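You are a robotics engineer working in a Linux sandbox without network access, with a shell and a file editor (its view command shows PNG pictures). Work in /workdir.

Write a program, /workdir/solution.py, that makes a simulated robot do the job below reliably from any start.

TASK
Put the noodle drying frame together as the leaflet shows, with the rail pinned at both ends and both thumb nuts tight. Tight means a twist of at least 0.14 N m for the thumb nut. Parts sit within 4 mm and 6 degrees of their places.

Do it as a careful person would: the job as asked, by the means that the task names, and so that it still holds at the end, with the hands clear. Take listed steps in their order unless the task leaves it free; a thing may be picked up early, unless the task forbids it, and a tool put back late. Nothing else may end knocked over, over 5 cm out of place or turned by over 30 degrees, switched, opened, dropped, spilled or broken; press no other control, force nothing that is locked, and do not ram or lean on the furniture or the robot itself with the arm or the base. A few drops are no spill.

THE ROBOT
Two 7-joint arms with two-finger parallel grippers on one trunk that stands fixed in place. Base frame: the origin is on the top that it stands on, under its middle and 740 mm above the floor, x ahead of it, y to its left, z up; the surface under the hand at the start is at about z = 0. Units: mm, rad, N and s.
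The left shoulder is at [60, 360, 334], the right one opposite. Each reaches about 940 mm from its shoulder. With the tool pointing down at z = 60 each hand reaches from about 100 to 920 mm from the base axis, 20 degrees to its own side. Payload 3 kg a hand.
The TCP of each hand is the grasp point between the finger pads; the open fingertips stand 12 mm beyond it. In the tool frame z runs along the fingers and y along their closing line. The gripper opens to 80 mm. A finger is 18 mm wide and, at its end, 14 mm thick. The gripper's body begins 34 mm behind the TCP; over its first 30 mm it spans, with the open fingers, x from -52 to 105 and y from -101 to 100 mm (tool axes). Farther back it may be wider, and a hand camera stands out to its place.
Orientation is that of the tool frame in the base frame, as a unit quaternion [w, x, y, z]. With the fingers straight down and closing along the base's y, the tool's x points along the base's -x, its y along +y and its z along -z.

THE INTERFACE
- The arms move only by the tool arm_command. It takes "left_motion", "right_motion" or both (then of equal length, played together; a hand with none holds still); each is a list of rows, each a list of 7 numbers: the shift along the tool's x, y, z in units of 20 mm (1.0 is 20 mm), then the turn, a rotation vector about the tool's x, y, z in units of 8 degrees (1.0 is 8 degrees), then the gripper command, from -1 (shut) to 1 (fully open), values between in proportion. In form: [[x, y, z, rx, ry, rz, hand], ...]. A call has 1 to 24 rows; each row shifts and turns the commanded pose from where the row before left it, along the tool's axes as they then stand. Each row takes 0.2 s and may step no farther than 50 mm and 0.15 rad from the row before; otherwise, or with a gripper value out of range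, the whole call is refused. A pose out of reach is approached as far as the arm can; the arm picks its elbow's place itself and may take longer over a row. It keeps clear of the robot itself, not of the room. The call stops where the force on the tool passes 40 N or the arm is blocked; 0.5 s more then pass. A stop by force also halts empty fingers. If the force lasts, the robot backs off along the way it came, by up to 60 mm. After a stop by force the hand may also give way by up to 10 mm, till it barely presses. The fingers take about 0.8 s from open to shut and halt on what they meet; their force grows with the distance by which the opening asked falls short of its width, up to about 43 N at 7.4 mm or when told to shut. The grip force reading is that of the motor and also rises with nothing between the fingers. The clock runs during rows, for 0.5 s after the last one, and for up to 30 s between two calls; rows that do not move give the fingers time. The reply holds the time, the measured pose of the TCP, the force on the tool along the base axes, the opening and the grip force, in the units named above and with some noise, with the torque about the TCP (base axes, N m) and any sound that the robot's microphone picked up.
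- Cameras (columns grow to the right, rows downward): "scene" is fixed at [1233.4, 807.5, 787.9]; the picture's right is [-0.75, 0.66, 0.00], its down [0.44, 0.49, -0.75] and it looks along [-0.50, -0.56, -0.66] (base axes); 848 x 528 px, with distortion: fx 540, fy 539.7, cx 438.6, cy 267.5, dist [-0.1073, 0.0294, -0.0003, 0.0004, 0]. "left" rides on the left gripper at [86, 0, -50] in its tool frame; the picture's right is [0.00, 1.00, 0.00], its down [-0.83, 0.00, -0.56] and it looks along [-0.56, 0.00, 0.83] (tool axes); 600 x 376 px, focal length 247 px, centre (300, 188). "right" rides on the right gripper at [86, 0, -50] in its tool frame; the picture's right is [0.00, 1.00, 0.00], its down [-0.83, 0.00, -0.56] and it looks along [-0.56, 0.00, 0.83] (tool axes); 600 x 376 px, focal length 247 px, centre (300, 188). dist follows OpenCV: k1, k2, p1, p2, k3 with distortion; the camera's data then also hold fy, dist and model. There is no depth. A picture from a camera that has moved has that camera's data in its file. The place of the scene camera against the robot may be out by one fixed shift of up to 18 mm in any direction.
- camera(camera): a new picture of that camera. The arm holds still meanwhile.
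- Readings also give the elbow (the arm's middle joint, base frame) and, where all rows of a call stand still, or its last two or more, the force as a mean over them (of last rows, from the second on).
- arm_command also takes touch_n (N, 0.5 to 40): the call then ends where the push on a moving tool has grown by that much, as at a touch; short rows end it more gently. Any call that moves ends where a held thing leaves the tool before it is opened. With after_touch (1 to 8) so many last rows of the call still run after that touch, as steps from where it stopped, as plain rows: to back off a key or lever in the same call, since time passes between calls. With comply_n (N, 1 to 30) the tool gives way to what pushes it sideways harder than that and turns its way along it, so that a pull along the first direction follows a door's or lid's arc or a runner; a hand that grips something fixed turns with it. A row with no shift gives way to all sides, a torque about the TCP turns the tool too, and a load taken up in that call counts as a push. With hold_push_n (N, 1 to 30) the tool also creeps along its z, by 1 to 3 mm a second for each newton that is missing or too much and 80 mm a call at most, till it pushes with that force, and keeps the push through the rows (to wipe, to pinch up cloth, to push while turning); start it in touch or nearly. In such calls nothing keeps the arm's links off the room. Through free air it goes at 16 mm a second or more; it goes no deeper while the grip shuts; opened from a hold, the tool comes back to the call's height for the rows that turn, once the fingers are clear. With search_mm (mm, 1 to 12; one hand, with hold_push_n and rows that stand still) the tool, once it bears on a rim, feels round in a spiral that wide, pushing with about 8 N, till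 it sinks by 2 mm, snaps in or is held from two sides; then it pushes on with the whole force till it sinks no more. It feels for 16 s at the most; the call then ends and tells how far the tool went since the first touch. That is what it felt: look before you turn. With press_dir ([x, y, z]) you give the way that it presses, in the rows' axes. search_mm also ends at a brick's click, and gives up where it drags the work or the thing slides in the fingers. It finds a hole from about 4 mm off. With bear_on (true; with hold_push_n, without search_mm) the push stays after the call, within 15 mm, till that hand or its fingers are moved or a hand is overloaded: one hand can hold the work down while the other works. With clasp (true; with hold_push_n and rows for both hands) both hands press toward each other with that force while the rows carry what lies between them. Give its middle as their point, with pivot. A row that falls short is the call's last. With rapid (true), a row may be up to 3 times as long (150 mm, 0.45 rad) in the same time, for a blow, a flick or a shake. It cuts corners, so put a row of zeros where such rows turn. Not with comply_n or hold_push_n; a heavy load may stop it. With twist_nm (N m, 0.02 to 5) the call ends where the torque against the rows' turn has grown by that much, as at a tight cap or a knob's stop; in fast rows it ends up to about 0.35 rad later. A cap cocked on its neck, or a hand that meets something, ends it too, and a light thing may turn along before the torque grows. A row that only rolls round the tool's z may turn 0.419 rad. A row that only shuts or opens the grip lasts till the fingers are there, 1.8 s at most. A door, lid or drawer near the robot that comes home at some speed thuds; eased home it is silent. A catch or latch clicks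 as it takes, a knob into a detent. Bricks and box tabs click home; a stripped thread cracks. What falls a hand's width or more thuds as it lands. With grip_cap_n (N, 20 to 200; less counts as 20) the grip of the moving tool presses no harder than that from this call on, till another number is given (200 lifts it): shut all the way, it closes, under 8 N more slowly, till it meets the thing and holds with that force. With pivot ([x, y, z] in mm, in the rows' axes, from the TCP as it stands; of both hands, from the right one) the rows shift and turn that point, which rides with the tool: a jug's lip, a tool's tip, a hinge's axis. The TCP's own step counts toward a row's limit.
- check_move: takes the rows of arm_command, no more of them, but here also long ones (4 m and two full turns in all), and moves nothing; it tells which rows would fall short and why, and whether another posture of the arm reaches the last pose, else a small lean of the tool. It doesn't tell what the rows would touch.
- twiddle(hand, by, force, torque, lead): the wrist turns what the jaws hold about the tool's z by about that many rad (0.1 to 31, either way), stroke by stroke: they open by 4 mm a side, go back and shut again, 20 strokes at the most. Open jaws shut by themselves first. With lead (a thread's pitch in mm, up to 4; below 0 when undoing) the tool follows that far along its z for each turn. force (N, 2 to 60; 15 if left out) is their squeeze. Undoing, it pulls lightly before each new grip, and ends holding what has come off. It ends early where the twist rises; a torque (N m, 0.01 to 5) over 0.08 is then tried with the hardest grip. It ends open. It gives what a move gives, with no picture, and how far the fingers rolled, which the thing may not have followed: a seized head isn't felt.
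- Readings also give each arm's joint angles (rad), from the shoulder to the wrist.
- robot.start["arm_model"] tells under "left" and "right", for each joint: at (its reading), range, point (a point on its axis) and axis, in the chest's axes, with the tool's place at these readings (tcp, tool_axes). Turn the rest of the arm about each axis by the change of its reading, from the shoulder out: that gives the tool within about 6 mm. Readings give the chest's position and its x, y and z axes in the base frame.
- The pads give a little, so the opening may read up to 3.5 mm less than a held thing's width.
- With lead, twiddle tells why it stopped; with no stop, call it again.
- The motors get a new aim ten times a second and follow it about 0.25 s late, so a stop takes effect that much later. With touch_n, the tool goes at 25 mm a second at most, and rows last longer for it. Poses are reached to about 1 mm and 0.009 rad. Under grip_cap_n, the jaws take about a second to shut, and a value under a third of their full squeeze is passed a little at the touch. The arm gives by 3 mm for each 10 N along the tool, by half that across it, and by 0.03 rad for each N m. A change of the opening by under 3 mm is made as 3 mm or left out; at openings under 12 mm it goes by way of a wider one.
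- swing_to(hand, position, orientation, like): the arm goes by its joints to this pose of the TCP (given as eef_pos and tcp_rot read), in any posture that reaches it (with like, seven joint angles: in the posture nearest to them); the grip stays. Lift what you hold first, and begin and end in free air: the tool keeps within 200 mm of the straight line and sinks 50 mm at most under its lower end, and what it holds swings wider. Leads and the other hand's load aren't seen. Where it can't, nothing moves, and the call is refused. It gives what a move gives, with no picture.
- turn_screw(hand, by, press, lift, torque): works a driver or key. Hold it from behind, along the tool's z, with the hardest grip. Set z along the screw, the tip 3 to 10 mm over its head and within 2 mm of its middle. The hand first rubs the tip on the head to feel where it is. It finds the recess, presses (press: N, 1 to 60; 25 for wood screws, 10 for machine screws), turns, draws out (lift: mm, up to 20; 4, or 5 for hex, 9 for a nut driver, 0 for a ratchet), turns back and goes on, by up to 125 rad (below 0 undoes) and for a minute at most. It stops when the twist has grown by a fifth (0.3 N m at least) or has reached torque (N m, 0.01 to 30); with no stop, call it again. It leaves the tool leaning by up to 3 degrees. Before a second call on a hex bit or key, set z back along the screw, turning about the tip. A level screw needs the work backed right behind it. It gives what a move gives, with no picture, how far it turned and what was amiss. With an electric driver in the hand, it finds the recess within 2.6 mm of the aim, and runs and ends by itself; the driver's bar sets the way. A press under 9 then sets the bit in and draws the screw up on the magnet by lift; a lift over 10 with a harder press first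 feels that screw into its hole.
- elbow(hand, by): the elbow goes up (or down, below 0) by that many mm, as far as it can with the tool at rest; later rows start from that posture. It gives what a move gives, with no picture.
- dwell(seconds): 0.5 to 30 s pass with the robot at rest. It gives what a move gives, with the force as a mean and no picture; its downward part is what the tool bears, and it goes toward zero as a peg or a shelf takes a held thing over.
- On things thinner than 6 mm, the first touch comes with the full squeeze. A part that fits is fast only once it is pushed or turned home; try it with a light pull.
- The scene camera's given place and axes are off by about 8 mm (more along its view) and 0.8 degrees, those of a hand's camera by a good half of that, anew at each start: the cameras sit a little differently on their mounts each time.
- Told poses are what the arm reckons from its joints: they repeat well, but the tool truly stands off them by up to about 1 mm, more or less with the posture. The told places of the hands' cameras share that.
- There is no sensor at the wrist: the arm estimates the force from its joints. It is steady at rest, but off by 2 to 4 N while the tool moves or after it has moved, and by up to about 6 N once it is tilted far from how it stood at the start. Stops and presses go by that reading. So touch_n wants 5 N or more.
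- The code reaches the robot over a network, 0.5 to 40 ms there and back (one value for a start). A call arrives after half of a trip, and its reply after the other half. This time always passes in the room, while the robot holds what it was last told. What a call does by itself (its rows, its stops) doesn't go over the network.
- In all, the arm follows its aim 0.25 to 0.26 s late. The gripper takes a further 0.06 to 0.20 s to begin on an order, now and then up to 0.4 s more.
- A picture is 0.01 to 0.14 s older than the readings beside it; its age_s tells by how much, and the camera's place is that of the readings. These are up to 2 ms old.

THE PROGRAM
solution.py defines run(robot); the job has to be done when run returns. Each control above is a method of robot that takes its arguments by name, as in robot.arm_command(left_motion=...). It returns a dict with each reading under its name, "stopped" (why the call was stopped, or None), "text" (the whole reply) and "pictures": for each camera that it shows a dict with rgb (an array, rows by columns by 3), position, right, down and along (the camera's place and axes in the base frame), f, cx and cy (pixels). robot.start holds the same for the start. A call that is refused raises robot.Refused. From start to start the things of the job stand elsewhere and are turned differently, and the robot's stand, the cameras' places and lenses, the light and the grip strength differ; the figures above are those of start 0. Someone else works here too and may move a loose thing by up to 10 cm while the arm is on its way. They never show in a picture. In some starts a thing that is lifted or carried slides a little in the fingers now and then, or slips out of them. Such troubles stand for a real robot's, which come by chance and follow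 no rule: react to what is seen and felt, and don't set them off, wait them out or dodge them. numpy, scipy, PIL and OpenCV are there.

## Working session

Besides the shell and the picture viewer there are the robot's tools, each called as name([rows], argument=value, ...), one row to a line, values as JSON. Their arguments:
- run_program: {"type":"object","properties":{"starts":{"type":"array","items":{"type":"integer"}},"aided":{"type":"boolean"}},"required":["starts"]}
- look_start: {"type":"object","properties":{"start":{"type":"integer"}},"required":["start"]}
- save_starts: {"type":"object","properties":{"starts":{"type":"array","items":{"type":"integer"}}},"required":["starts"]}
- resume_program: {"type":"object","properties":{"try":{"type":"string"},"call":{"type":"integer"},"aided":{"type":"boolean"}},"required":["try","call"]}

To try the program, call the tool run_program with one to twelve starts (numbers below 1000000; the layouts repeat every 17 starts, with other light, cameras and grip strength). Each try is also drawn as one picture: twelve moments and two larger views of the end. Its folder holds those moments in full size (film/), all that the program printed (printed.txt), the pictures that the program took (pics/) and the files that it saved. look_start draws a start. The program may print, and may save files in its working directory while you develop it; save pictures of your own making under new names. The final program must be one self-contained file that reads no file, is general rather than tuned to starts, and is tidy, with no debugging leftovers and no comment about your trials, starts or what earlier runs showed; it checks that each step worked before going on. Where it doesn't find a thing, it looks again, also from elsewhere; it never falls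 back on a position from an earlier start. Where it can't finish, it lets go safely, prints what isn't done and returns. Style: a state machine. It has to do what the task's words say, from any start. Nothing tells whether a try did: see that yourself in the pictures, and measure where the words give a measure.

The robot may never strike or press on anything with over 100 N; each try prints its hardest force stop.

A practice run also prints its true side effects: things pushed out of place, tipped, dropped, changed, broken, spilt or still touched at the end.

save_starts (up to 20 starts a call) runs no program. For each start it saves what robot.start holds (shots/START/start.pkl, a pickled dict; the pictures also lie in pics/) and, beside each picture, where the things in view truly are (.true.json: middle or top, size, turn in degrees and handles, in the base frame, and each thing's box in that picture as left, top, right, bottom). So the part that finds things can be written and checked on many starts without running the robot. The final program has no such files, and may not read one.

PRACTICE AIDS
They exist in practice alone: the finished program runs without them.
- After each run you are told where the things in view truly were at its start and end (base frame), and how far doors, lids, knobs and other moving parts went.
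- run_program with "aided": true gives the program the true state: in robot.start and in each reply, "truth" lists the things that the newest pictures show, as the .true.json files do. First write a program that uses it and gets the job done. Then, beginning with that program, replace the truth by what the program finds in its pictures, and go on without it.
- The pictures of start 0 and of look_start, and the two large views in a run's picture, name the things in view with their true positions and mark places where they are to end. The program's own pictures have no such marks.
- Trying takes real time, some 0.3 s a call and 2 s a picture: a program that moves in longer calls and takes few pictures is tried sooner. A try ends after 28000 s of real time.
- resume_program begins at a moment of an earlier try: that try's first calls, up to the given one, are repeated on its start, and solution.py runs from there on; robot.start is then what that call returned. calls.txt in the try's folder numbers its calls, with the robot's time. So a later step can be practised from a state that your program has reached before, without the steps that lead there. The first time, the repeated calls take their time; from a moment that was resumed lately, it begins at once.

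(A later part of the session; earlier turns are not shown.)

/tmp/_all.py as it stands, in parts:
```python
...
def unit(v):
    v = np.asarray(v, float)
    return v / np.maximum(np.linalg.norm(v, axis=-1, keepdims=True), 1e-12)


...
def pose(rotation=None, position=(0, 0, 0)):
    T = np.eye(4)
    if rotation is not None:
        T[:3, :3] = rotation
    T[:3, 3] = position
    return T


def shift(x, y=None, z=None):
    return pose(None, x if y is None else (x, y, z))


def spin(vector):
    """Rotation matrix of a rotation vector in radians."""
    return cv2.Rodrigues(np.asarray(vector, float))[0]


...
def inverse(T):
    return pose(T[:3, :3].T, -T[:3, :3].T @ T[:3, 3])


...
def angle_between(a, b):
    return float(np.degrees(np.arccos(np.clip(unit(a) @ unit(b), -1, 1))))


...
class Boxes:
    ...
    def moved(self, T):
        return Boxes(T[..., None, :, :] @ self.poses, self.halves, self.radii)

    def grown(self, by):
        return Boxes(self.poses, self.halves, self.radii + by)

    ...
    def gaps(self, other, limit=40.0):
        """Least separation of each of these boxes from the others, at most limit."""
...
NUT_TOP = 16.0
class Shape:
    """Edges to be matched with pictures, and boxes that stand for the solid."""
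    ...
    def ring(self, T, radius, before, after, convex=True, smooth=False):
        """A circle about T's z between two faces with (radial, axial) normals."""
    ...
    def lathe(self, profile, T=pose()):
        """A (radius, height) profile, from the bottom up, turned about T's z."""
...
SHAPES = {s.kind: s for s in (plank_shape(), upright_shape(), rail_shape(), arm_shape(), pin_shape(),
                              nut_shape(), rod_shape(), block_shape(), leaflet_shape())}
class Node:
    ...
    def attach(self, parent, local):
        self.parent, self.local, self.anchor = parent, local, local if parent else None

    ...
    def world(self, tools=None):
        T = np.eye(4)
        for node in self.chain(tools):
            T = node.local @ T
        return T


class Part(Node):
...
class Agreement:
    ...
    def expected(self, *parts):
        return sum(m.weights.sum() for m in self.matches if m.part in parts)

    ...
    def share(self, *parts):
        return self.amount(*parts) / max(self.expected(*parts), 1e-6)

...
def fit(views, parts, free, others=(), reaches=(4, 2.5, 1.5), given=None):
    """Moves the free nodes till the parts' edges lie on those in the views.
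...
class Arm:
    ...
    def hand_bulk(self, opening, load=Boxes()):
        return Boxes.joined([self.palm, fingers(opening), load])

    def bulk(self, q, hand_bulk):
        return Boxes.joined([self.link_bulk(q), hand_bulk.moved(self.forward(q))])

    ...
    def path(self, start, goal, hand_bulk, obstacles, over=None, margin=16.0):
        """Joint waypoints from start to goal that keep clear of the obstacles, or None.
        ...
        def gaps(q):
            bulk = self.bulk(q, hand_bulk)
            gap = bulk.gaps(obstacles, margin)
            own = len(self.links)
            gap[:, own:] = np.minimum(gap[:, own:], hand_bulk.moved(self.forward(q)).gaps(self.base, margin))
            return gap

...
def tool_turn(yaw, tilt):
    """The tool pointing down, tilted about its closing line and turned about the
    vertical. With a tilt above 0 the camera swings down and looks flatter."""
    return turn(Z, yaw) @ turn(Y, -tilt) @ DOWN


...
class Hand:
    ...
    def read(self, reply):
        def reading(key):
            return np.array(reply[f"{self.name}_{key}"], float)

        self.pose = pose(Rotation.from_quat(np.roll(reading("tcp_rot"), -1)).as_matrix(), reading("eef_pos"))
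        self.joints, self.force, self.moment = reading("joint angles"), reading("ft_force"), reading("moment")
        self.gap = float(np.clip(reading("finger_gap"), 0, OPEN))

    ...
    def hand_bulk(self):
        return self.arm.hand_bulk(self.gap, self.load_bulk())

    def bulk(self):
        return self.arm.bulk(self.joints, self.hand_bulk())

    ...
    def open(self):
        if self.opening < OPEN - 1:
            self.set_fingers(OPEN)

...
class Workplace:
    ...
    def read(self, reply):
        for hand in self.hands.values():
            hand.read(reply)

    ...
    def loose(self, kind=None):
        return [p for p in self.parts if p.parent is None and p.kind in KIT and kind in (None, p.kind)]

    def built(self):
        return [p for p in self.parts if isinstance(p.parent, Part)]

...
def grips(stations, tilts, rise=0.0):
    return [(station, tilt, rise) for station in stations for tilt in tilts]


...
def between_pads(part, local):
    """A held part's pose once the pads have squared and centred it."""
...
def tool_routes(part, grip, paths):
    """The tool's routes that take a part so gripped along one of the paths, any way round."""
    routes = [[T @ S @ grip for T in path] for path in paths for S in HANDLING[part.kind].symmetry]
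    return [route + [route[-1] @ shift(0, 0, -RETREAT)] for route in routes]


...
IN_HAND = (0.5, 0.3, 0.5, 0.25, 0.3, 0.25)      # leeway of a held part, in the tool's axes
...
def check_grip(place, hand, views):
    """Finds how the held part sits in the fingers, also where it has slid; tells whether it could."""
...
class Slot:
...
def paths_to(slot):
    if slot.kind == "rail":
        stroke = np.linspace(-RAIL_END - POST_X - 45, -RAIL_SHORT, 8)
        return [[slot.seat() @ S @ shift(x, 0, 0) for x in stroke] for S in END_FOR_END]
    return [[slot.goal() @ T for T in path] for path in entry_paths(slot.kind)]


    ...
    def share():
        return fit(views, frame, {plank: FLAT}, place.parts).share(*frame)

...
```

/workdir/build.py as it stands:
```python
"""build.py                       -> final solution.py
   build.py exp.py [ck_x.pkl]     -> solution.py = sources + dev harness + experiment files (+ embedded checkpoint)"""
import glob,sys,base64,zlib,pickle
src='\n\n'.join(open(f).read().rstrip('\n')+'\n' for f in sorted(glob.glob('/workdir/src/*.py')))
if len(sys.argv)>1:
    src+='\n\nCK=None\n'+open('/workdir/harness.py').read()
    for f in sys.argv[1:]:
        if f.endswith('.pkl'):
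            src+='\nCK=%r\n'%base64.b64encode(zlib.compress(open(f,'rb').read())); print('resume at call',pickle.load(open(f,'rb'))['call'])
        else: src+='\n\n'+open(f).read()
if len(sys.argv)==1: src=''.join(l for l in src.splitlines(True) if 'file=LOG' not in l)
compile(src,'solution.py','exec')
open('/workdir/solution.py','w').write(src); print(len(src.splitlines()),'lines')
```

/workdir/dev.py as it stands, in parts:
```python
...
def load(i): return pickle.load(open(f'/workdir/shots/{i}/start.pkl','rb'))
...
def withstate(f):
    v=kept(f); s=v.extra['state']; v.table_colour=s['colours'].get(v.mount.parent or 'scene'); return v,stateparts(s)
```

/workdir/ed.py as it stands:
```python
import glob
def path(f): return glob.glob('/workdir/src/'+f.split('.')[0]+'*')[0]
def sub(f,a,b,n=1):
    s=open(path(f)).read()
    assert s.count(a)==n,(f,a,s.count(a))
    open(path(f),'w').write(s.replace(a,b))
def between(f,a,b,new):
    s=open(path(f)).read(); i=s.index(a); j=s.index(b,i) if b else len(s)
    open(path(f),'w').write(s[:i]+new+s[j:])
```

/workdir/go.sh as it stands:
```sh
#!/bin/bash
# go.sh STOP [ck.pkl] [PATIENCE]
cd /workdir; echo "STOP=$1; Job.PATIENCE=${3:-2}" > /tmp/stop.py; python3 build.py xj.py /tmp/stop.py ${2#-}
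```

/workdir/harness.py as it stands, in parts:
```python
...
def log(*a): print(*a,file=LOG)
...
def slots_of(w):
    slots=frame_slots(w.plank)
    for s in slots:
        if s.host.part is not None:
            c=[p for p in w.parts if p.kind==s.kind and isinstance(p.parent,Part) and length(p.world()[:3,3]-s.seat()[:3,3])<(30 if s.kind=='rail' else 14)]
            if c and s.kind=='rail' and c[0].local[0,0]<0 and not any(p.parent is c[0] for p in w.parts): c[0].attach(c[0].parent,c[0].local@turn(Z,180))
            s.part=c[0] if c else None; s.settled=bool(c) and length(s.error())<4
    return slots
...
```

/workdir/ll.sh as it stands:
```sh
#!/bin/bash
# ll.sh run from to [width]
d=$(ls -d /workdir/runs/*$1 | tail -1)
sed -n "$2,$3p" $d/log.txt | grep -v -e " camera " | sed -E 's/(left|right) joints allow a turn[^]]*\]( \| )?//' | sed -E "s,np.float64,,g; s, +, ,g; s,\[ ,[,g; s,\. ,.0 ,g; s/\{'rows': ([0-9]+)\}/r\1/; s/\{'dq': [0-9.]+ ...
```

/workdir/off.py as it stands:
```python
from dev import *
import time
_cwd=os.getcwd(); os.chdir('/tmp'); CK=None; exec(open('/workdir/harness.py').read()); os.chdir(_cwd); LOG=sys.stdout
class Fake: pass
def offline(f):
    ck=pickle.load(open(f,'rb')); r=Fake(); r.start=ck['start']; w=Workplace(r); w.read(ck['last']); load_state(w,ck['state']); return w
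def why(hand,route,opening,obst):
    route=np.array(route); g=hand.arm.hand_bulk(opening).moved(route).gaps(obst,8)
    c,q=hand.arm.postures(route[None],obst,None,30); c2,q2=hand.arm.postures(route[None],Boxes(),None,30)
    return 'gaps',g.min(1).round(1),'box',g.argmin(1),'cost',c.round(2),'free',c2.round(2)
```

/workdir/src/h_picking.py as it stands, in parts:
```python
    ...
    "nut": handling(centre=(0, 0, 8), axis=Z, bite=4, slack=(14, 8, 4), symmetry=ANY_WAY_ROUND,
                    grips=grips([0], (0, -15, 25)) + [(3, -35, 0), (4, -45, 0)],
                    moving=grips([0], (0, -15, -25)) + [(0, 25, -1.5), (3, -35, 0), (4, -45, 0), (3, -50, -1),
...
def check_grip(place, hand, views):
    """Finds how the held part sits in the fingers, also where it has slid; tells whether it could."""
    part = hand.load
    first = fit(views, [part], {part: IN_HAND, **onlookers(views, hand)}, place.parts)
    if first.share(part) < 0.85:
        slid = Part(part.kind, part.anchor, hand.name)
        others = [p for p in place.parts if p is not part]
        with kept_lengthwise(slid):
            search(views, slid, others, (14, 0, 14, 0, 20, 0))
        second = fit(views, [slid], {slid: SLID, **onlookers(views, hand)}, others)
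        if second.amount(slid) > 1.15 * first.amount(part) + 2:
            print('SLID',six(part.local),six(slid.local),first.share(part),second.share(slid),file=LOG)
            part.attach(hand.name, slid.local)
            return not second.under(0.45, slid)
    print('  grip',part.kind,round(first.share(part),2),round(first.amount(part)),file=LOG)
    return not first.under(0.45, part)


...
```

View /workdir/v/a.png

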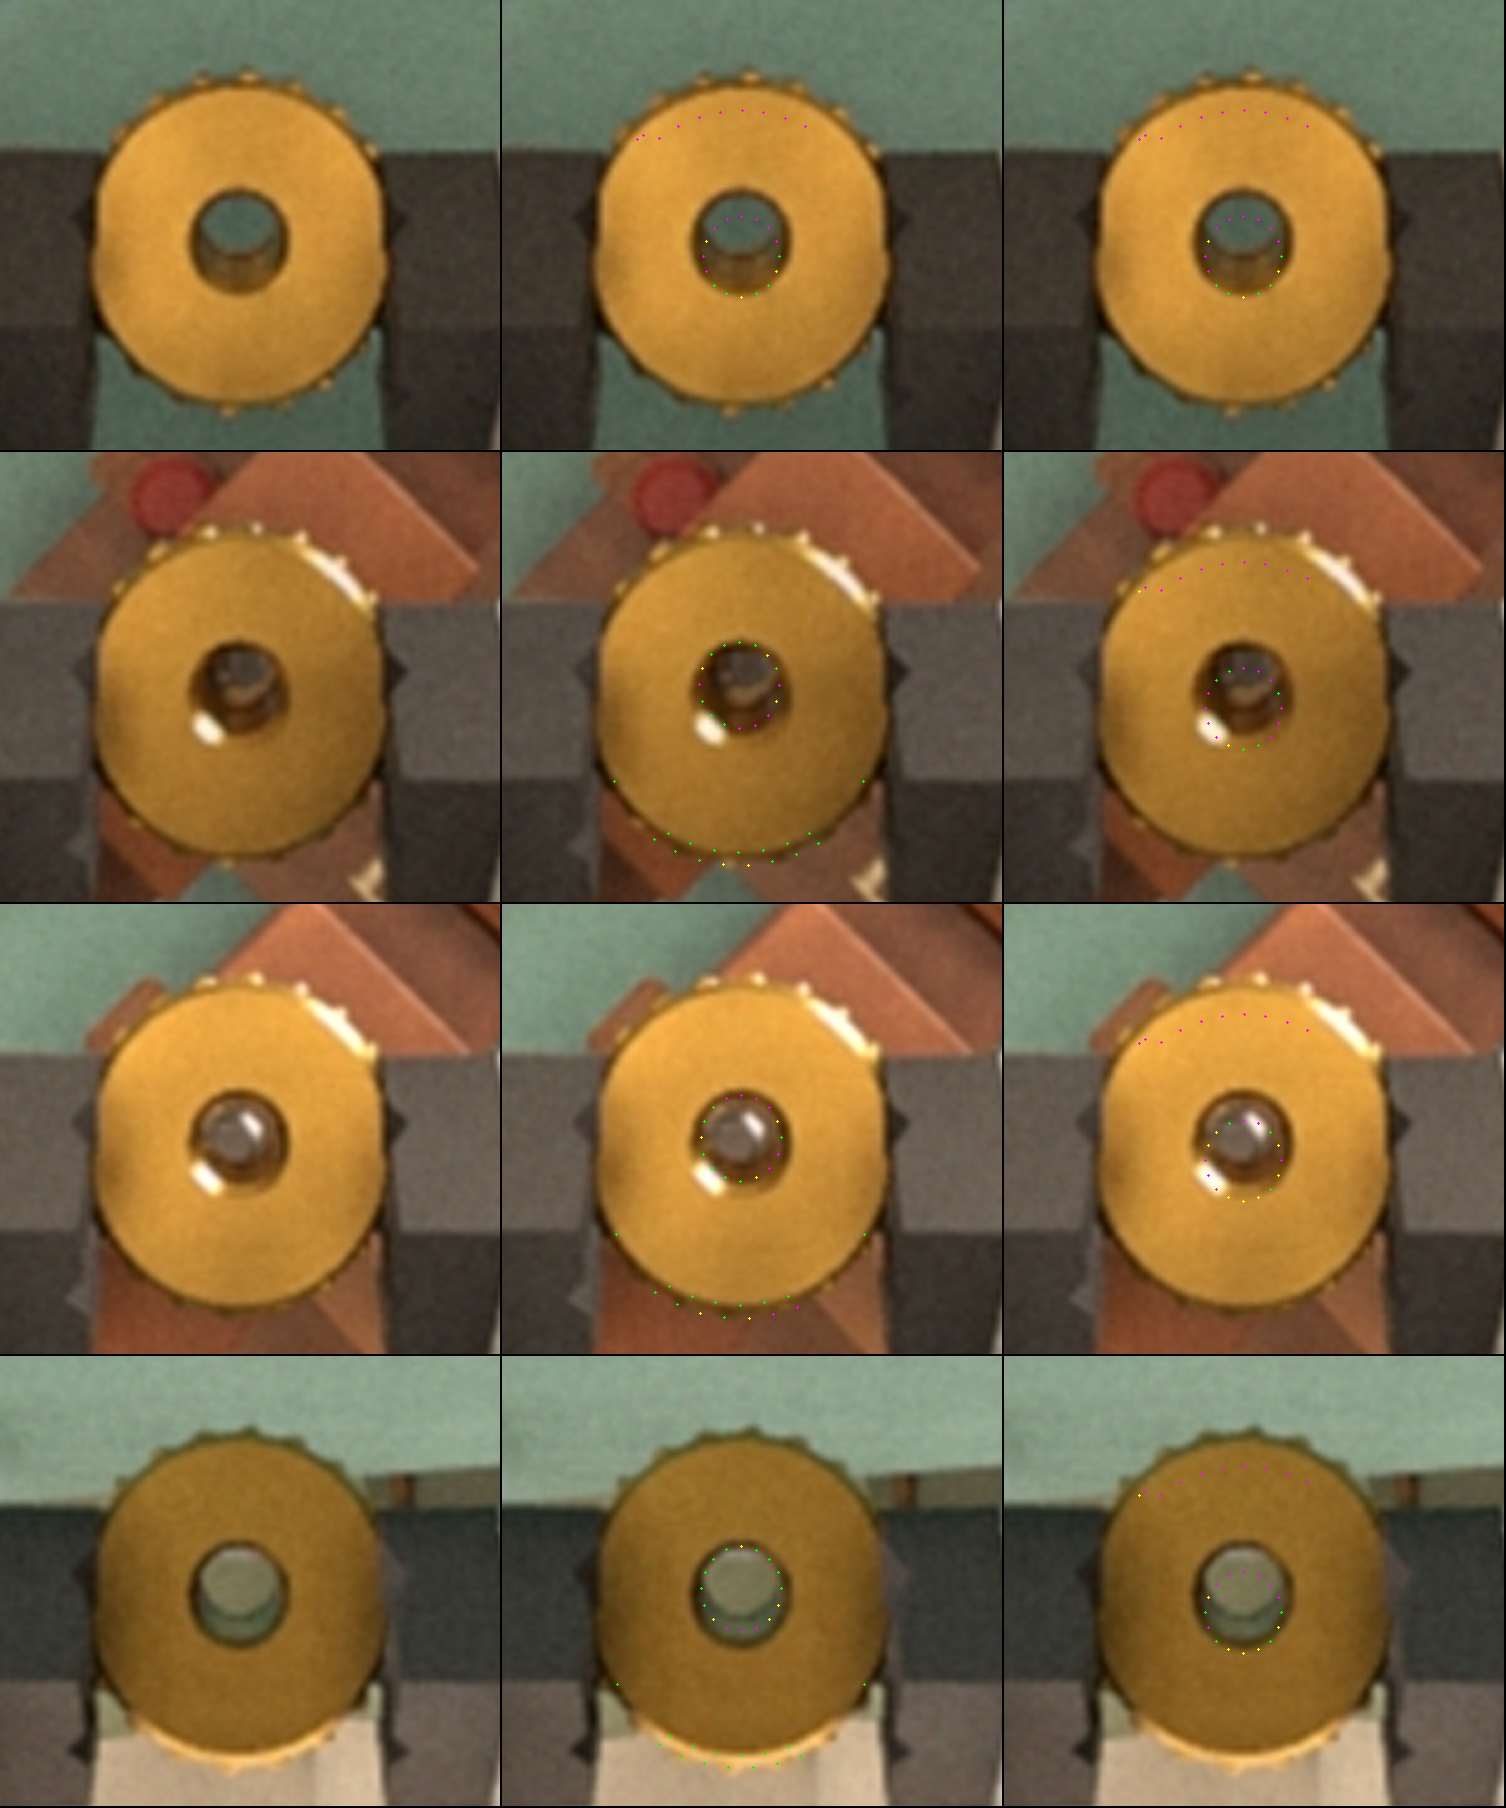

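```bash
cd /workdir && cat dev.py | head -60; cat > t_.py <<'E'
from off import *
LOG=open('/dev/null','w')
rows=[]
for d in sorted(glob.glob('runs/0[23]*')):
    if not os.path.exists(d+'/log.txt'): continue
    L=open(d+'/log.txt').read().split('\n')
    for i,l in enumerate(L):
        if l.startswith('PLAN nut'):
            names=[]
            for m in L[i+1:i+70]:
                if m.startswith(('STATE join','STATE relay')): names=['go']
                elif names and m.strip().startswith('= v'): names.append(m.split()[-1])
                elif names and m.startswith(('STATE','entered')): break
            if len(names)>1 and os.path.exists(f'{d}/{names[1]}.pkl'): rows.append((d,names[1:3],l))
pickle.dump(rows,open('nutviews.pkl','wb')); print(len(rows))
E
python3 t_.py
```

```text
import glob,os,pickle,json,sys
LOG=sys.stdout
_src=''.join(open(f).read()+'\n\n' for f in sorted(glob.glob('/workdir/src/*.py')))
open('/tmp/_all.py','w').write(_src)
exec(compile(_src,'/tmp/_all.py','exec'))
np.set_printoptions(precision=2,suppress=True,linewidth=170)
def pk(f): return pickle.load(open(f,'rb'))['pic']
def load(i): return pickle.load(open(f'/workdir/shots/{i}/start.pkl','rb'))
def truth(i):
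    d={}
    for c in ('scene','left','right'):
        for t in json.load(open(f'/workdir/shots/{i}/pics/000_{c}.true.json'))['things']:
            d[(t['name'],tuple(t['centre']))]=t
    return [d[k] for k in sorted(d)]
def draw(view,parts,sc=2,crop=None):
    im=cv2.resize(view.rgb,None,fx=sc,fy=sc,interpolation=cv2.INTER_CUBIC)
    for p in parts:
        m=view.match(p,parts,1.5)
        px=view.project(carry(p.world(view.tools),m.points))
        for q,e in zip(px,m.errors):
            cv2.circle(im,tuple(int(round(x)) for x in (q+.5)*sc-.5),1,(0,255,0) if abs(e)<.5 else (255,255,0) if abs(e)<1 else (255,0,255),-1)
    if crop: im=im[crop[1]*sc:crop[3]*sc,crop[0]*sc:crop[2]*sc]
    return im
def save(ims,out='/workdir/v/a.png',cols=2):
    h=max(i.shape[0] for i in ims); w=max(i.shape[1] for i in ims)
    ims=[np.pad(i,((0,h-i.shape[0]+2),(0,w-i.shape[1]+2),(0,0))) for i in ims]
    while len(ims)%cols: ims.append(ims[0]*0)
    cv2.imwrite(out,np.vstack([np.hstack(ims[k:k+cols]) for k in range(0,len(ims),cols)])[...,::-1])
def face(view,T,o,eu,ev,u0,u1,v0,v1,s=10,grid=5):
    us=(np.arange(u0*s,u1*s)+0.)/s; vs=np.arange(v0*s,v1*s)/s
    V,U=np.meshgrid(vs,us,indexing='ij')
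    P=carry(T,np.array(o,float)+U[...,None]*np.array(eu,float)+V[...,None]*np.array(ev,float))
    im=cv2.remap(view.rgb,view.project(P).astype('f4'),None,cv2.INTER_CUBIC)
    ov=im.copy(); gu=range(int(np.ceil(u0/grid))*grid,int(u1),grid); gv=range(int(np.ceil(v0/grid))*grid,int(v1),grid)
    for u in gu: ov[:,int((u-u0)*s)]=(0,255,255)
    for v in gv: ov[int((v-v0)*s)]=(0,255,255)
    im=cv2.addWeighted(im,.7,ov,.3,0)
    for u in gu: cv2.putText(im,str(u),(int((u-u0)*s)+1,10),0,.35,(255,255,255),1)
    for v in gv: cv2.putText(im,str(v),(0,int((v-v0)*s)-1),0,.35,(255,255,255),1)
    return im
def kept(f,mounts=None):
    d=pickle.load(open(f,'rb')); mounts={} if mounts is None else mounts
    m=mounts.setdefault(d['owner'],Node(d['mount'],d['owner']))
    v=View(dict(rgb=d['rgb'],f=d['focal'][0],fy=d['focal'][1],cx=d['centre'][0]+.5,cy=d['centre'][1]+.5,dist=d['dist']),m,{k:Node(T) for k,T in d['tools'].items()},Boxes(*d['bulk']))
    v.name=os.path.basename(f)[:-4]; v.extra=d; return v
def fitin(im,w=540):
    return cv2.resize(im,(w,int(w*im.shape[0]/im.shape[1])),interpolation=cv2.INTER_AREA)
def stateparts(s):
    P=[Part(k,T) for k,T,_,_ in s['parts']]
    for p,(_,_,par,ex) in zip(P,s['parts']): p.parent=P[par] if isinstance(par,int) else par
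    return P
def withstate(f):
    v=kept(f); s=v.extra['state']; v.table_colour=s['colours'].get(v.mount.parent or 'scene'); return v,stateparts(s)
155
```

```bash
cd /workdir && cat > t_.py <<'E'
from off import *
import re,collections
LOG=open('/dev/null','w')
rows=pickle.load(open('nutviews.pkl','rb'))
old=SHAPES['nut']
def variant(r,h,hole):
    s = Shape("nut", "brass")
    s.lathe([(0, 0), (7, 0), (7, 5.5), (12.5, 5.5), (12.5, NUT_TOP - 1), (11.5, NUT_TOP), (0, NUT_TOP)])
    s.edges=s.edges[s.edges[:,2]<14.5]
    s.ring(shift(0,0,h),r,(1,0),(0,1))
    s.ring(shift(0, 0, hole[1]), hole[0], (0, 1), (0, 1))
    s.hull = old.hull
    return s
models={'old':old,'a':variant(11.5,16,(3.1,15.2)),'b':variant(11.8,15.7,(3.6,16)),'c':variant(11.5,16,(3.6,16)),'d':variant(12,15.5,(3.1,15.2))}
res=collections.defaultdict(list)
for d,names,l in rows:
    g=np.array(re.findall(r'\[([^\]]*)\]',l)[1].split(),float)
    grip=pose(spin(np.radians(g[3:])),g[:3]); tilt=round(angle_between(grip[:3,2],-Z))*int(np.sign(grip[2,0]+1e-3))
    for n in names:
        if not os.path.exists(f'{d}/{n}.pkl'): continue
        v,P=withstate(f'{d}/{n}.pkl'); h=v.mount.parent
        if not h or not [p for p in P if p.parent==h]: continue
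        for m,s in models.items():
            SHAPES['nut']=s; nut=Part('nut',pose()); nut.attach(h,between_pads(nut,inverse(grip))); nom=nut.local
            hand=SimpleNamespace(load=nut,name=h,mount=v.mount); place=SimpleNamespace(parts=[p for p in P if p.parent!=h]+[nut])
            check_grip(place,hand,[v]); r=fit([v],[nut],{nut:IN_HAND},place.parts)
            dl=(inverse(nom)@nut.local); a=nom[:3,:3].T@X; a=unit(a*(1,1,0))
            res[(tilt,m)].append([dl[:3,3]@a,dl[2,3],nut.local[1,3]-nom[1,3],angle_between(dl[:3,2],Z),r.share(nut),r.expected(nut),nut.anchor is not nom])
for k in sorted(res):
    r=np.array(res[k],float); print(k,len(r),'med',np.median(r[:,:6],0),'sd',r[:,:4].std(0),'slid',int(r[:,6].sum()))
E
time python3 t_.py
```

```text
  grip nut 0.73 51
  grip nut 0.78 44
  grip nut 0.84 47
  grip nut 0.84 47
  grip nut 0.74 41
  grip nut 0.75 53
  grip nut 0.78 44
  grip nut 0.87 49
  grip nut 0.8 45Traceback (most recent call last):
  File "/workdir/t_.py", line 26, in <module>
    check_grip(place,hand,[v]); r=fit([v],[nut],{nut:IN_HAND},place.parts)
    ~~~~~~~~~~^^^^^^^^^^^^^^^^
  File "/tmp/_all.py", line 1839, in check_grip
    print('SLID',six(part.local),six(slid.local),first.share(part),second.share(slid),file=LOG)
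                 ^^^
NameError: name 'six' is not defined

real	0m1.153s
user	0m1.209s
sys	0m0.086s
```

```bash
cd /workdir && sed -i "s|^LOG=open('/dev/null','w')|import dev; dev.six=six; dev.LOG=open('/dev/null','w')|" t_.py && time python3 t_.py
```

```text
(-25, 'a') 4 med [-0.17  0.05 -0.03  0.1   0.84 48.48] sd [0.1  0.29 0.09 0.09] slid 0
(-25, 'b') 4 med [ 0.09  0.3  -0.06  0.07  0.88 48.03] sd [0.15 0.34 0.13 0.08] slid 1
(-25, 'c') 4 med [-0.18  0.04 -0.    0.16  0.86 52.64] sd [0.11 0.29 0.07 0.07] slid 0
(-25, 'd') 4 med [ 0.25  0.49 -0.01  0.13  0.84 52.17] sd [0.56 0.38 0.16 0.06] slid 1
(-25, 'old') 4 med [-0.18  0.09 -0.05  0.07  0.84 60.63] sd [0.11 0.29 0.12 0.06] slid 0
(-15, 'a') 4 med [-0.09  0.27 -0.25  0.25  0.85 62.06] sd [3.56 3.05 0.05 9.37] slid 1
(-15, 'b') 4 med [ 0.15  0.53 -0.28  0.09  0.94 62.54] sd [4.41 2.66 0.14 9.64] slid 1
(-15, 'c') 4 med [-0.08  0.27 -0.17  0.27  0.92 62.07] sd [4.24 2.85 0.07 9.75] slid 1
(-15, 'd') 4 med [ 0.25  0.73 -0.29  0.06  0.81 62.71] sd [3.31 2.9  0.01 8.22] slid 1
(-15, 'old') 4 med [-0.08  0.28 -0.18  0.19  0.85 74.73] sd [8.33 0.71 0.2  7.51] slid 1
(0, 'a') 140 med [-0.02  0.32 -0.11  0.15  0.9  56.41] sd [0.86 0.81 0.3  1.47] slid 7
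(0, 'b') 140 med [-0.09  0.47 -0.08  0.08  0.88 55.89] sd [1.55 1.26 0.32 1.67] slid 14
(0, 'c') 140 med [ 0.01  0.34 -0.05  0.17  0.87 56.58] sd [2.01 0.9  0.27 1.94] slid 9
(0, 'd') 140 med [ 0.05  0.79 -0.08  0.13  0.84 57.08] sd [1.73 1.4  0.37 1.73] slid 59
(0, 'old') 140 med [-0.04  0.32 -0.08  0.12  0.88 70.03] sd [0.86 0.49 0.31 1.99] slid 7
(15, 'a') 31 med [ 0.38  0.28  0.04  0.17  0.9  59.  ] sd [0.52 0.33 0.33 0.05] slid 0
(15, 'b') 31 med [ 0.19  0.34  0.02  0.05  0.79 58.9 ] sd [0.42 0.44 0.29 0.32] slid 2
(15, 'c') 31 med [ 0.35  0.31  0.01  0.16  0.78 60.  ] sd [0.5  0.33 0.24 0.04] slid 0
(15, 'd') 31 med [ 0.19  0.27  0.08  0.04  0.82 58.96] sd [0.63 0.5  0.34 1.01] slid 6
(15, 'old') 31 med [ 0.39  0.25  0.    0.2   0.9  71.9 ] sd [0.53 0.32 0.35 0.05] slid 0
(25, 'a') 15 med [-0.06  1.06  0.02  0.18  0.9  59.  ] sd [0.71 1.35 0.45 1.82] slid 5
(25, 'b') 15 med [-0.13  0.62  0.15  0.09  0.84 58.  ] sd [1.01 1.34 0.45 1.57] slid 6
(25, 'c') 15 med [-0.08  1.02  0.12  0.17  0.76 58.  ] sd [0.73 1.02 0.31 2.01] slid 6
(25, 'd') 15 med [-0.18  0.62  0.05  0.91  0.91 57.  ] sd [0.6  1.4  0.48 1.8 ] slid 8
(25, 'old') 15 med [-0.28  0.2   0.03  0.06  0.88 59.  ] sd [0.53 1.04 0.43 0.17] slid 1
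(35, 'a') 20 med [-0.06  0.96 -0.08  0.09  0.79 56.  ] sd [1.22 2.24 0.21 7.08] slid 6
(35, 'b') 20 med [-0.    0.28 -0.08  0.03  0.75 56.  ] sd [1.16 0.71 0.18 3.84] slid 3
(35, 'c') 20 med [-0.    0.3   0.03  0.06  0.67 56.  ] sd [1.   1.47 0.21 4.57] slid 5
(35, 'd') 20 med [ 0.09  0.19 -0.15  0.07  0.76 56.5 ] sd [0.66 0.39 0.19 1.04] slid 1
(35, 'old') 20 med [ 0.26 -0.01 -0.11  0.03  0.75 55.5 ] sd [0.54 0.21 0.24 0.02] slid 0
(45, 'a') 10 med [-0.16  0.48 -0.21  0.08  0.75 49.5 ] sd [0.78 1.63 0.26 4.32] slid 4
(45, 'b') 10 med [-0.28  0.34 -0.27  0.05  0.8  47.5 ] sd [0.67 0.57 0.14 4.13] slid 3
(45, 'c') 10 med [-0.29  0.48 -0.18  0.05  0.69 53.36] sd [0.63 1.53 0.17 4.67] slid 3
(45, 'd') 10 med [-0.14  0.12 -0.37  0.05  0.79 44.5 ] sd [0.66 1.87 0.18 3.66] slid 4
(45, 'old') 10 med [ 0.    0.15 -0.18  0.02  0.75 28.  ] sd [0.48 1.84 0.2  3.94] slid 3
(90, 'a') 2 med [ 0.49 -0.07  0.    0.14  0.94 54.  ] sd [0.17 0.19 0.   0.04] slid 0
(90, 'b') 2 med [ 0.3  -0.06  0.07  0.07  0.9  53.  ] sd [0.16 0.19 0.09 0.02] slid 0
(90, 'c') 2 med [ 0.54  0.04  0.11  0.18  0.86 54.  ] sd [0.16 0.15 0.09 0.04] slid 0
(90, 'd') 2 med [ 0.31 -0.17 -0.02  0.03  0.81 54.  ] sd [0.19 0.21 0.02 0.01] slid 0
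(90, 'old') 2 med [ 0.45 -0.21 -0.    0.11  0.92 61.  ] sd [0.17 0.21 0.04 0.06] slid 0
real	0m43.004s
user	0m41.625s
sys	0m0.874s
```

```bash
cd /workdir && cat > e_.py <<'E'
from ed import *
sub('h_',"grips=grips([0], (0, -15, 25)) + [(3, -35, 0), (4, -45, 0)],","grips=grips([0], (0, -15, 25)) + [(3, -35, 0)],")
sub('h_','''    """Finds how the held part sits in the fingers, also where it has slid; tells whether it could."""
    part = hand.load
''','''    """Finds how the held part sits in the fingers, also where it has slid; tells whether it could.
    A nut that is seen along its axis shows too little for that."""
    part = hand.load
    if part.kind == "nut" and angle_between(hand.mount.local[:3, 3] - part.local[:3, 3], part.local[:3, 2]) < 17:
        return False
''')
E
python3 e_.py; grep -n TROUBLE runs/032_start39/log.txt runs/032_start0/log.txt;  ./ll.sh 032_start39 555 615 190 | grep -v SWING; ./ll.sh 032_start39 1085 1150 190 | grep -v SWING
```

```text
runs/032_start39/log.txt:586:TROUBLE the place of the arm is not where it should be
runs/032_start39/log.txt:1113:TROUBLE no rod can be taken to its place
runs/032_start0/log.txt:538:TROUBLE the pin cannot be brought to its place as it is held
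runs/032_start0/log.txt:564:TROUBLE the pin cannot be brought to its place as it is held
 fit plank 0.99/342 upright 0.92/271,0.88/45 rail 0.94/183 pin 0.95/6,0.86/33
seated pin [0.29 -0.32 0.16 0.16 0.18 -0.0 ] host [0.48 0.61 98.3 1.23 -0.12 0.28]
STATE choose
CHECKPOINT 05 call 315 cpu 166.5
PLAN arm left 1.27 [842.5 459.61 -0.01] [0.0 -0.0 15.0 -127.28 -127.28 -0.0 ] False cpu 167.9
STATE pick
#316 t=493.2 swing r [659.9 -317.5 227.9] F[0.8 2.0 -2.1] gap 80.0  
#317 t=494.7 swing r [544.4 -569.7 309.6] F[0.9 1.9 -1.1] gap 80.0  
#318 t=496.0 swing r [329.5 -720.0 380.6] F[0.0 -0.6 0.6] gap 80.0  
#319 t=497.6 swing l [794.6 276.2 103.5] F[-0.8 0.1 0.5] gap 79.8  
#320 t=500.0 swing l [843.0 459.7 69.8] F[0.7 0.5 -0.6] gap 79.8  
 = v099l
 = v100s
#323 t=501.7 arm_c l [842.4 460.3 61.0] F[-2.5 -0.6 -1.5] gap 41.8 r4 
#324 t=504.4 arm_c l [841.9 460.1 15.3] F[-1.7 0.5 -0.6] gap 41.8 {touch_n: 15 rows: 11} 
#325 t=505.6 arm_c l [841.9 460.1 15.3] F[-1.5 0.6 -0.4] gap 27.7 r2 
#326 t=506.9 arm_c l [841.9 460.4 69.7] F[-1.4 -1.3 -2.8] gap 27.7 r4 
STATE join
 = v101l
 grip arm 0.78 123
#328 t=508.7 swing l [800.5 195.8 222.9] F[-1.0 -0.3 -1.0] gap 27.7  
#329 t=510.8 swing l [633.7 -19.9 359.1] F[-1.8 0.2 -0.1] gap 27.7  
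#330 t=512.5 swing l [633.7 -20.7 262.3] F[-0.7 0.6 -1.0] gap 27.7  
 = v102l
 grip arm 0.83 132
 fit plank 1.00/32 upright 0.39/74,0.98/21 rail 0.98/122 arm 0.84/157
TROUBLE the place of the arm is not where it should be
STATE recover
#332 t=514.5 dwell r [330.1 -719.4 380.4] F[-0.6 0.5 -1.0] gap 80.0 {seconds: 1} 
STATE inspect
#333 t=515.9 swing l [665.9 -0.2 309.9] F[-1.7 1.0 -0.6] gap 27.7  
#334 t=517.2 swing l [691.6 36.5 356.7] F[0.0 -0.7 -1.3] gap 27.7  
 = v103l
#336 t=519.5 swing l [673.0 142.2 360.9] F[0.2 -0.7 -1.2] gap 27.7  
#337 t=520.9 swing l [624.2 277.2 356.8] F[-0.4 -1.5 -1.5] gap 27.7  
 = v104l
 = v105s
 fit plank 0.99/98 upright 0.87/125,0.86/45 rail 0.92/65 pin 0.89/6,1.00/6
 inspect pin [-0.03 -0.0 0.01 0.07 -0.01 -0.0 ] 0.89 6 [0.87 0.7 ]
 inspect pin [0.0 -0.06 -0.02 0.04 0.01 0.0 ] 1.0 7 [0.99 0.43]
 inspect upright [-0.17 -0.05 0.0 -0.03 -0.81 -0.14] 0.86 39 [0.99 0.76]
 inspect upright [0.01 -0.03 0.03 0.05 -0.03 -0.52] 0.87 110 [0.86 0.82]
STATE choose
STATE join
 = v106l
 grip arm 0.78 124
#341 t=525.2 swing l [611.6 69.0 263.6] F[-1.7 -0.7 -0.1] gap 27.7  
 = v107l
 grip arm 0.82 129
 fit plank 0.99/34 upright 0.82/89,1.00/87 rail 0.93/82 arm 0.82/157
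STATE pick
#578 t=1229.6 swing r [683.9 39.5 298.3] F[0.5 2.4 -1.7] gap 80.0  
#579 t=1230.9 swing r [690.1 -55.2 332.3] F[1.6 1.0 0.1] gap 80.0  
#580 t=1232.2 swing r [679.9 -143.2 359.9] F[-0.6 1.4 -0.7] gap 80.0  
#581 t=1233.6 swing r [679.7 -142.6 79.4] F[1.2 1.6 -0.2] gap 80.0  
 = v172r
 = v173s
#584 t=1235.2 arm_c r [680.0 -141.7 69.0] F[0.5 1.4 -0.5] gap 23.8 r4 
#585 t=1238.0 arm_c r [679.8 -140.8 24.0] F[1.1 0.7 0.0] gap 23.8 {touch_n: 15 rows: 11} 
#586 t=1239.3 arm_c r [679.8 -140.7 24.0] F[1.2 0.5 0.3] gap 10.6 r2 
#587 t=1240.6 arm_c r [679.7 -141.0 79.2] F[-0.4 0.2 -0.8] gap 10.6 r4 
STATE relay
#588 t=1242.0 swing r [609.9 -243.0 62.8] F[0.2 0.9 0.3] gap 10.6  
#589 t=1243.4 swing r [515.2 -346.8 59.0] F[2.8 0.7 0.2] gap 10.6  
 = v174r
 grip rod 1.0 102
#591 t=1246.9 arm_c r [515.5 -345.7 14.1] F[0.8 1.2 0.6] gap 10.6 {touch_n: 7 rows: 14} STOP the force on the tool changed by a
#592 t=1248.0 arm_c r [515.4 -345.7 14.0] F[0.6 1.4 -0.2] gap 23.6 r2 
#593 t=1249.5 arm_c r [515.6 -345.9 54.2] F[-0.1 0.4 -0.9] gap 23.6 r5 
#594 t=1251.1 arm_c r [515.6 -345.9 54.1] F[-0.1 0.5 -0.9] gap 80.0 r2 
 = v175r
 = v176s
STATE choose
TROUBLE no rod can be taken to its place
STATE recover
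#597 t=1278.3 dwell r [515.6 -346.0 54.1] F[0.0 0.4 -1.0] gap 80.0 {seconds: 1} 
#598 t=1280.7 arm_c r [515.4 -345.4 94.0] F[0.4 1.4 -1.4] gap 80.0 {touch_n: 20 rows: 5} 
STATE inspect
#599 t=1282.9 swing r [610.4 -238.6 285.7] F[0.8 1.4 -0.3] gap 80.0  
#600 t=1284.4 swing r [636.8 27.3 361.3] F[1.8 1.2 -1.0] gap 80.0  
 = v177r
#602 t=1285.9 swing r [585.4 137.5 363.5] F[-0.1 0.8 -0.5] gap 80.0  
#603 t=1287.3 swing r [537.0 225.8 365.4] F[0.7 1.3 -0.9] gap 80.0  
 = v178r
 = v179s
 fit plank 0.99/116 upright 0.95/50,0.96/44 rail 0.90/110 arm 0.92/256,0.90/194 rod 0.95/308,0.96/278,0.91/272,0.97/290,0.99/324 pin 0.86/8 nut 0.83/22,0.96/38
 inspect rod [0.71 0.76 0.82 -0.0 -0.16 -0.07] 0.97 280 [0.98 1.0 ]
 inspect rod [-0.35 0.33 1.07 -0.0 -0.09 -0.06] 0.96 268 [0.97 1.0 ]
 inspect rod [-0.97 0.79 1.07 0.0 -0.05 0.05] 0.91 249 [0.95 1.0 ]
 inspect rod [-0.7 0.64 1.05 0.0 -0.01 -0.0 ] 0.95 294 [0.95 1.0 ]
 inspect rod [-1.3 0.1 0.83 0.0 -0.05 0.01] 0.99 320 [0.96 1.0 ]
 inspect nut [-0.07 -0.01 1.03 -0.02 -0.04 -0.0 ] 0.96 37 [0.94 0.66]
 inspect nut [-0.06 0.03 0.71 -0.03 -0.05 -0.0 ] 0.83 18 [0.96 0.59]
 inspect arm [0.1 0.16 0.06 0.17 0.58 -0.33] 0.92 236 [0.92 0.76]
 inspect arm [0.07 0.2 0.06 0.25 0.6 -0.54] 0.9 176 [0.92 0.64]
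 inspect pin [-0.1 -0.06 -0.01 0.16 -0.12 -0.0 ] 0.86 8 [0.92 0.7 ]
 inspect pin [0.01 0.0 0.0 -0.01 0.02 -0.0 ] 0.54 1 [0.9 0.29]
STATE choose
PLAN rod right 0.35 [516.0 -346.0 6.] [0.0 0.0 8.5 180.0 0.0 0.0 ] False cpu 294.2
STATE pick
#606 t=1292.6 swing r [586.7 158.8 349.4] F[1.4 0.8 0.6] gap 80.0  
#607 t=1294.1 swing r [730.9 -7.0 418.1] F[0.2 1.8 0.6] gap 80.0  
#608 t=1295.5 swing r [791.4 -232.3 515.4] F[-0.7 0.3 0.9] gap 80.0  
#609 t=1296.9 swing r [706.2 -301.3 256.0] F[0.4 0.2 1.4] gap 80.0  
#610 t=1299.0 swing r [516.5 -345.4 70.1] F[0.4 0.0 -0.8] gap 80.0  
 = v180r
```

```bash
cd /workdir && grep -n "PLAN\|seated rod\|CHECKP" runs/032_start39/log.txt | tail -26 | cut -c1-200; ./ll.sh 032_start39 1060 1086 190 | grep -v SWING;  ./ll.sh 032_start0 505 640 190 | grep -v "SWING\|swing"
```

```text
633:CHECKPOINT 06 call 350 cpu 172.4
634:PLAN arm left 0.12 [630.14 708.93   0.01] [  -0.     -0.     15.   -127.28 -127.28   -0.  ] False cpu 172.9
674:CHECKPOINT 07 call 370 cpu 174.1
675:PLAN nut left 0.1 [480. 554.   0.] [  0.     0.    16.   155.88  90.     0.  ] False cpu 179.6
718:CHECKPOINT 08 call 393 cpu 181.4
775:PLAN nut left 0.07 [552. 626.   0.] [   0.      0.     16.     23.49 -178.46   -0.  ] False cpu 185.9
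818:CHECKPOINT 09 call 439 cpu 187.7
859:PLAN rod left 0.7 [ 669.88 -183.99   16.06] [  -0.      0.      9.42   -0.   -165.      0.  ] False cpu 202.2
901:seated rod [-0.    0.28  4.04 -0.    0.15 -0.1 ] host [591.7  137.53  -0.26   0.01  -0.03 104.67]
903:CHECKPOINT 10 call 480 cpu 204.3
904:PLAN rod right 0.15 [ 652.4  -268.59   16.01] [ -0.    0.    7.5 180.    0.    0. ] False cpu 214.9
950:seated rod [-0.    0.2   2.14 -0.    0.1  -0.07] host [591.43 136.57   0.03  -0.    -0.01 104.53]
952:CHECKPOINT 11 call 507 cpu 216.9
953:PLAN rod right 0.2 [ 644.5  -307.72   16.02] [ -0.    0.    7.5 180.    0.    0. ] False cpu 226.1
993:seated rod [-0.    0.21  1.62  0.    0.35 -0.05] host [591.29 136.47   0.19  -0.01  -0.01 104.55]
995:CHECKPOINT 12 call 530 cpu 227.6
996:PLAN rod right 0.25 [ 661.4  -225.2    16.02] [  -0.     -0.      7.5  -180.      0.     -0.01] False cpu 233.3
1038:seated rod [-0.    0.2   1.14 -0.    0.35 -0.03] host [591.56 136.51   0.2   -0.01  -0.   104.6 ]
1040:CHECKPOINT 13 call 554 cpu 234.9
1041:PLAN rod right 0.91 [ 686.89 -101.17   16.07] [  0.     0.     9.42  -0.   165.02  -0.  ] False cpu 238.7
1081:seated rod [-0.   -0.21  1.97  0.    0.22  0.01] host [590.71 136.05  -0.35  -0.01  -0.03 104.59]
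1083:CHECKPOINT 14 call 577 cpu 240.6
1084:PLAN rod right 0.21 [ 679.55 -142.85   16.06] [   0.     -0.      7.5     0.   -179.99   -0.  ] [ 516. -346.    6.] cpu 264.4
1141:PLAN rod right 0.35 [ 516. -346.    6.] [  0.    0.    8.5 180.    0.    0. ] False cpu 294.2
1184:seated rod [-0.    0.21  1.22 -0.    0.32  0.06] host [591.5  136.15   0.22  -0.01  -0.   104.62]
1186:CHECKPOINT 15 call 630 cpu 296.3
#567 t=1192.1 swing r [753.2 47.1 283.4] F[1.2 1.5 -1.7] gap 10.6  
#568 t=1194.0 swing r [652.2 150.5 260.0] F[1.1 0.7 -1.2] gap 10.6  
 = v169r
 grip rod 0.99 90
 fit upright 1.00/26 rail 0.86/70 arm 0.96/66 rod 0.99/124,1.00/99,0.97/102,1.00/99,0.99/90 nut 0.91/7
 aim inhand [2.5 -0.16 9.89 -0.12 -164.95 -0.31] host [591.6 135.72 1.04 -0.01 0.0 104.66]
#570 t=1196.8 arm_c r [651.1 151.1 241.1] F[0.0 0.6 -1.6] gap 10.6 r5 
 over [-0.1 0.4 13.2] [0.0 0.6 -1.6]
#571 t=1198.7 arm_c r [651.3 151.0 230.9] F[1.3 2.2 -1.0] gap 10.6 {touch_n: 12 rows: 7} 
entered rod False [-0.2 0.2 3.0 ] [1.3 2.2 -1.0 ]
#572 t=1199.5 arm_c r [651.6 151.1 227.4] F[1.4 2.6 -0.1] gap 10.6 {touch_n: 10 rows: 1} 
home [-0.2 -0.1 -0.5] [1.4 2.6 -0.1]
#573 t=1200.6 arm_c r [651.5 151.1 227.0] F[0.9 2.3 -1.3] gap 17.5 r2 
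#574 t=1202.1 arm_c r [654.3 140.5 265.5] F[1.2 2.9 -1.1] gap 17.5 r5 
#575 t=1203.7 arm_c r [654.3 140.5 265.5] F[1.1 2.9 -1.1] gap 80.0 r2 
 = v170r
 = v171s
 fit plank 0.98/75 upright 0.90/17,0.98/42 rail 0.83/95 arm 0.90/106,0.88/7 rod 0.92/164,0.79/142,0.86/168,0.93/130,0.98/185 pin 1.00/5 nut 0.94/36
seated rod [-0.0 -0.21 1.97 0.0 0.22 0.01] host [590.71 136.05 -0.35 -0.01 -0.03 104.59]
STATE choose
CHECKPOINT 14 call 577 cpu 240.6
PLAN rod right 0.21 [679.55 -142.85 16.06] [0.0 -0.0 7.5 0.0 -179.99 -0.0 ] [516.0 -346.0 6.] cpu 264.4
STATE pick
#578 t=1229.6 swing r [683.9 39.5 298.3] F[0.5 2.4 -1.7] gap 80.0  
REACH rail right 0.29 [-23.61 -0.53 -0.23] [-157.0 0.0 7.18 -0.0 155.01 -0.0 ]
#276 t=408.1 arm_c r [616.7 -62.5 149.6] F[2.9 0.1 -0.7] gap 34.4 r4 
#277 t=410.8 arm_c r [617.1 -62.5 104.3] F[1.5 1.5 1.5] gap 34.4 {touch_n: 15 rows: 11} 
#278 t=412.1 arm_c r [617.1 -62.5 104.4] F[1.9 1.5 1.8] gap 19.6 r2 
#279 t=414.1 arm_c r [618.9 -39.6 105.3] F[3.1 -0.9 2.4] gap 19.6 {touch_n: 20 rows: 7} 
#280 t=415.2 arm_c r [619.0 -38.9 105.0] F[0.5 -1.4 2.2] gap 30.3 r2 
#281 t=416.7 arm_c r [616.9 -56.2 141.4] F[2.5 0.7 1.4] gap 30.3 r5 
#282 t=418.0 arm_c r [617.0 -56.3 141.3] F[2.6 0.7 1.1] gap 79.9 r2 
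 = v097r
 = v098s
 fit plank 0.98/202 upright 0.97/147,0.94/56 rail 0.94/79
seated rail [-0.79 -0.14 -0.54 0.18 0.08 -0.21] host [638.06 116.92 0.03 0.01 -0.0 83.15]
STATE choose
PLAN pin right 1.43 [480.0 158.0 9.] [-8.35 0.0 15.0 147.45 0.0 103.24] False cpu 130.8
STATE pick
 = v099r
 = v100s
#291 t=430.4 arm_c r [490.5 168.1 61.5] F[2.6 1.4 1.2] gap 31.4 r4 
#292 t=433.1 arm_c r [490.3 168.0 17.0] F[2.6 2.7 0.4] gap 31.4 {touch_n: 15 rows: 11} 
#293 t=434.4 arm_c r [490.3 168.0 16.9] F[2.6 2.8 0.3] gap 16.6 r2 
#294 t=435.8 arm_c r [490.6 168.1 72.7] F[1.7 -1.2 -0.6] gap 16.6 r4 
STATE join
 = v101r
 grip pin 0.8 32
TROUBLE the pin cannot be brought to its place as it is held
STATE recover
#296 t=437.4 dwell r [490.2 168.3 72.4] F[1.3 -1.1 -0.6] gap 16.6 {seconds: 1} 
STATE inspect
 = v102r
 = v103r
 = v104s
 fit plank 0.99/171 upright 0.93/148,0.94/125 rail 0.91/212
 inspect rail [-0.13 0.31 -0.21 -0.25 -0.04 -0.23] 0.91 194 [0.97 0.82]
 inspect upright [-0.26 0.03 -0.02 -0.14 -0.31 0.26] 0.94 118 [0.89 0.82]
 inspect upright [0.17 0.0 0.05 -0.06 0.38 0.23] 0.93 138 [0.85 0.82]
STATE choose
STATE join
 = v105r
 grip pin 0.9 36
TROUBLE the pin cannot be brought to its place as it is held
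STATE recover
#308 t=452.2 dwell r [556.0 224.2 345.6] F[0.9 1.1 -0.7] gap 16.6 {seconds: 1} 
STATE inspect
 = v106r
 = v107r
 = v108s
 fit plank 0.99/194 upright 0.95/155,0.92/128 rail 0.96/161
 inspect rail [-0.04 0.36 -0.14 0.03 0.0 -0.31] 0.96 155 [0.97 0.82]
 inspect upright [-0.15 -0.13 0.07 -0.07 -0.25 0.1 ] 0.92 118 [0.92 0.82]
 inspect upright [0.18 0.02 0.11 -0.1 0.41 0.34] 0.95 147 [0.84 0.82]
STATE choose
STATE put_aside
 = v109r
 grip pin 0.87 32
#325 t=476.5 arm_c r [444.3 -101.0 42.9] F[1.5 2.7 2.3] gap 16.6 {touch_n: 7 rows: 14} 
#326 t=477.6 arm_c r [444.3 -101.0 42.8] F[1.7 2.7 2.4] gap 29.6 r2 
#327 t=479.2 arm_c r [443.6 -138.1 57.2] F[1.9 0.9 1.3] gap 29.6 r5 
#328 t=480.7 arm_c r [443.7 -138.2 57.2] F[1.8 0.8 1.4] gap 79.5 r2 
 = v110r
 = v111s
STATE choose
PLAN pin left 0.48 [833.13 271.22 29.0 ] [-2.2 8.21 17.79 104.27 -80.01 60.2 ] False cpu 140.8
STATE pick
 = v112l
 = v113s
#341 t=500.2 arm_c l [831.6 279.5 91.1] F[-1.5 -1.4 -0.4] gap 32.6 r4 
#342 t=502.9 arm_c l [831.1 279.6 46.2] F[0.0 -2.4 -0.3] gap 32.6 {touch_n: 15 rows: 11} 
#343 t=504.0 arm_c l [831.4 279.9 47.1] F[-1.1 -2.4 -0.2] gap 16.3 r2 
#344 t=505.3 arm_c l [831.0 280.0 102.1] F[0.1 -0.7 -2.0] gap 16.3 r4 
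STATE join
 = v114l
 grip pin 1.0 37
 = v115l
 = v116r
 grip pin 0.98 57
 fit plank 1.00/227 upright 0.99/34,0.89/225 rail 0.94/122 pin 0.99/58
```

```bash
cd /workdir && ./go.sh 15 - 6 && cat > t_.py <<'E'
from off import *
for f in sorted(glob.glob('runs/032_*/ck_14.pkl')):
    w=offline(f); slots=slots_of(w); s=[s for s in slots if not s.part][0]; rod=w.loose('rod')[0]
    out=[]
    for tilt in (0,):
        grip=shift(0,0,7.5)@tool_turn(0,tilt); routes=np.array(tool_routes(rod,grip,paths_to(s)))
        h=w.hands['right']; bulk=h.arm.hand_bulk(17).moved(routes)
        for p in w.built():
            g=bulk.gaps(p.shape.hull.moved(p.world()).grown(-2.5 if p.kind=='rod' else 0),8)
            if g.min()<7.9: out.append((p.kind,p.local[:3,3].round(1).tolist(),g.min((1,2)).max().round(1)))
    print(f[9:-10],s.offset[1,3],out)
E
python3 t_.py
```

```text
2725 lines
start0 92.0 [('rod', [0.0, 62.2, 218.1], np.float64(3.8))]
start24 92.0 [('rod', [-0.0, 61.3, 217.3], np.float64(4.7))]
start27 62.0 [('rod', [0.0, 32.0, 217.8], np.float64(4.0)), ('rod', [-0.0, 91.9, 217.6], np.float64(3.9))]
start28 -92.0 [('rod', [-0.0, -61.8, 217.4], np.float64(4.2))]
start31 -92.0 [('rod', [-0.0, -61.8, 217.2], np.float64(4.2))]
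start32 32.0 [('rod', [-0.0, 61.7, 217.9], np.float64(3.6))]
start33 92.0 [('rod', [0.0, 62.4, 216.9], np.float64(3.5))]
start35 92.0 [('rod', [-0.0, 62.4, 216.9], np.float64(3.6))]
start39 92.0 [('rod', [-0.0, 65.7, 215.2], np.float64(0.3))]
start40 92.0 [('rod', [0.0, 62.0, 217.3], np.float64(4.0))]
start43 92.0 [('rod', [-0.0, 62.2, 216.9], np.float64(3.8))]
```

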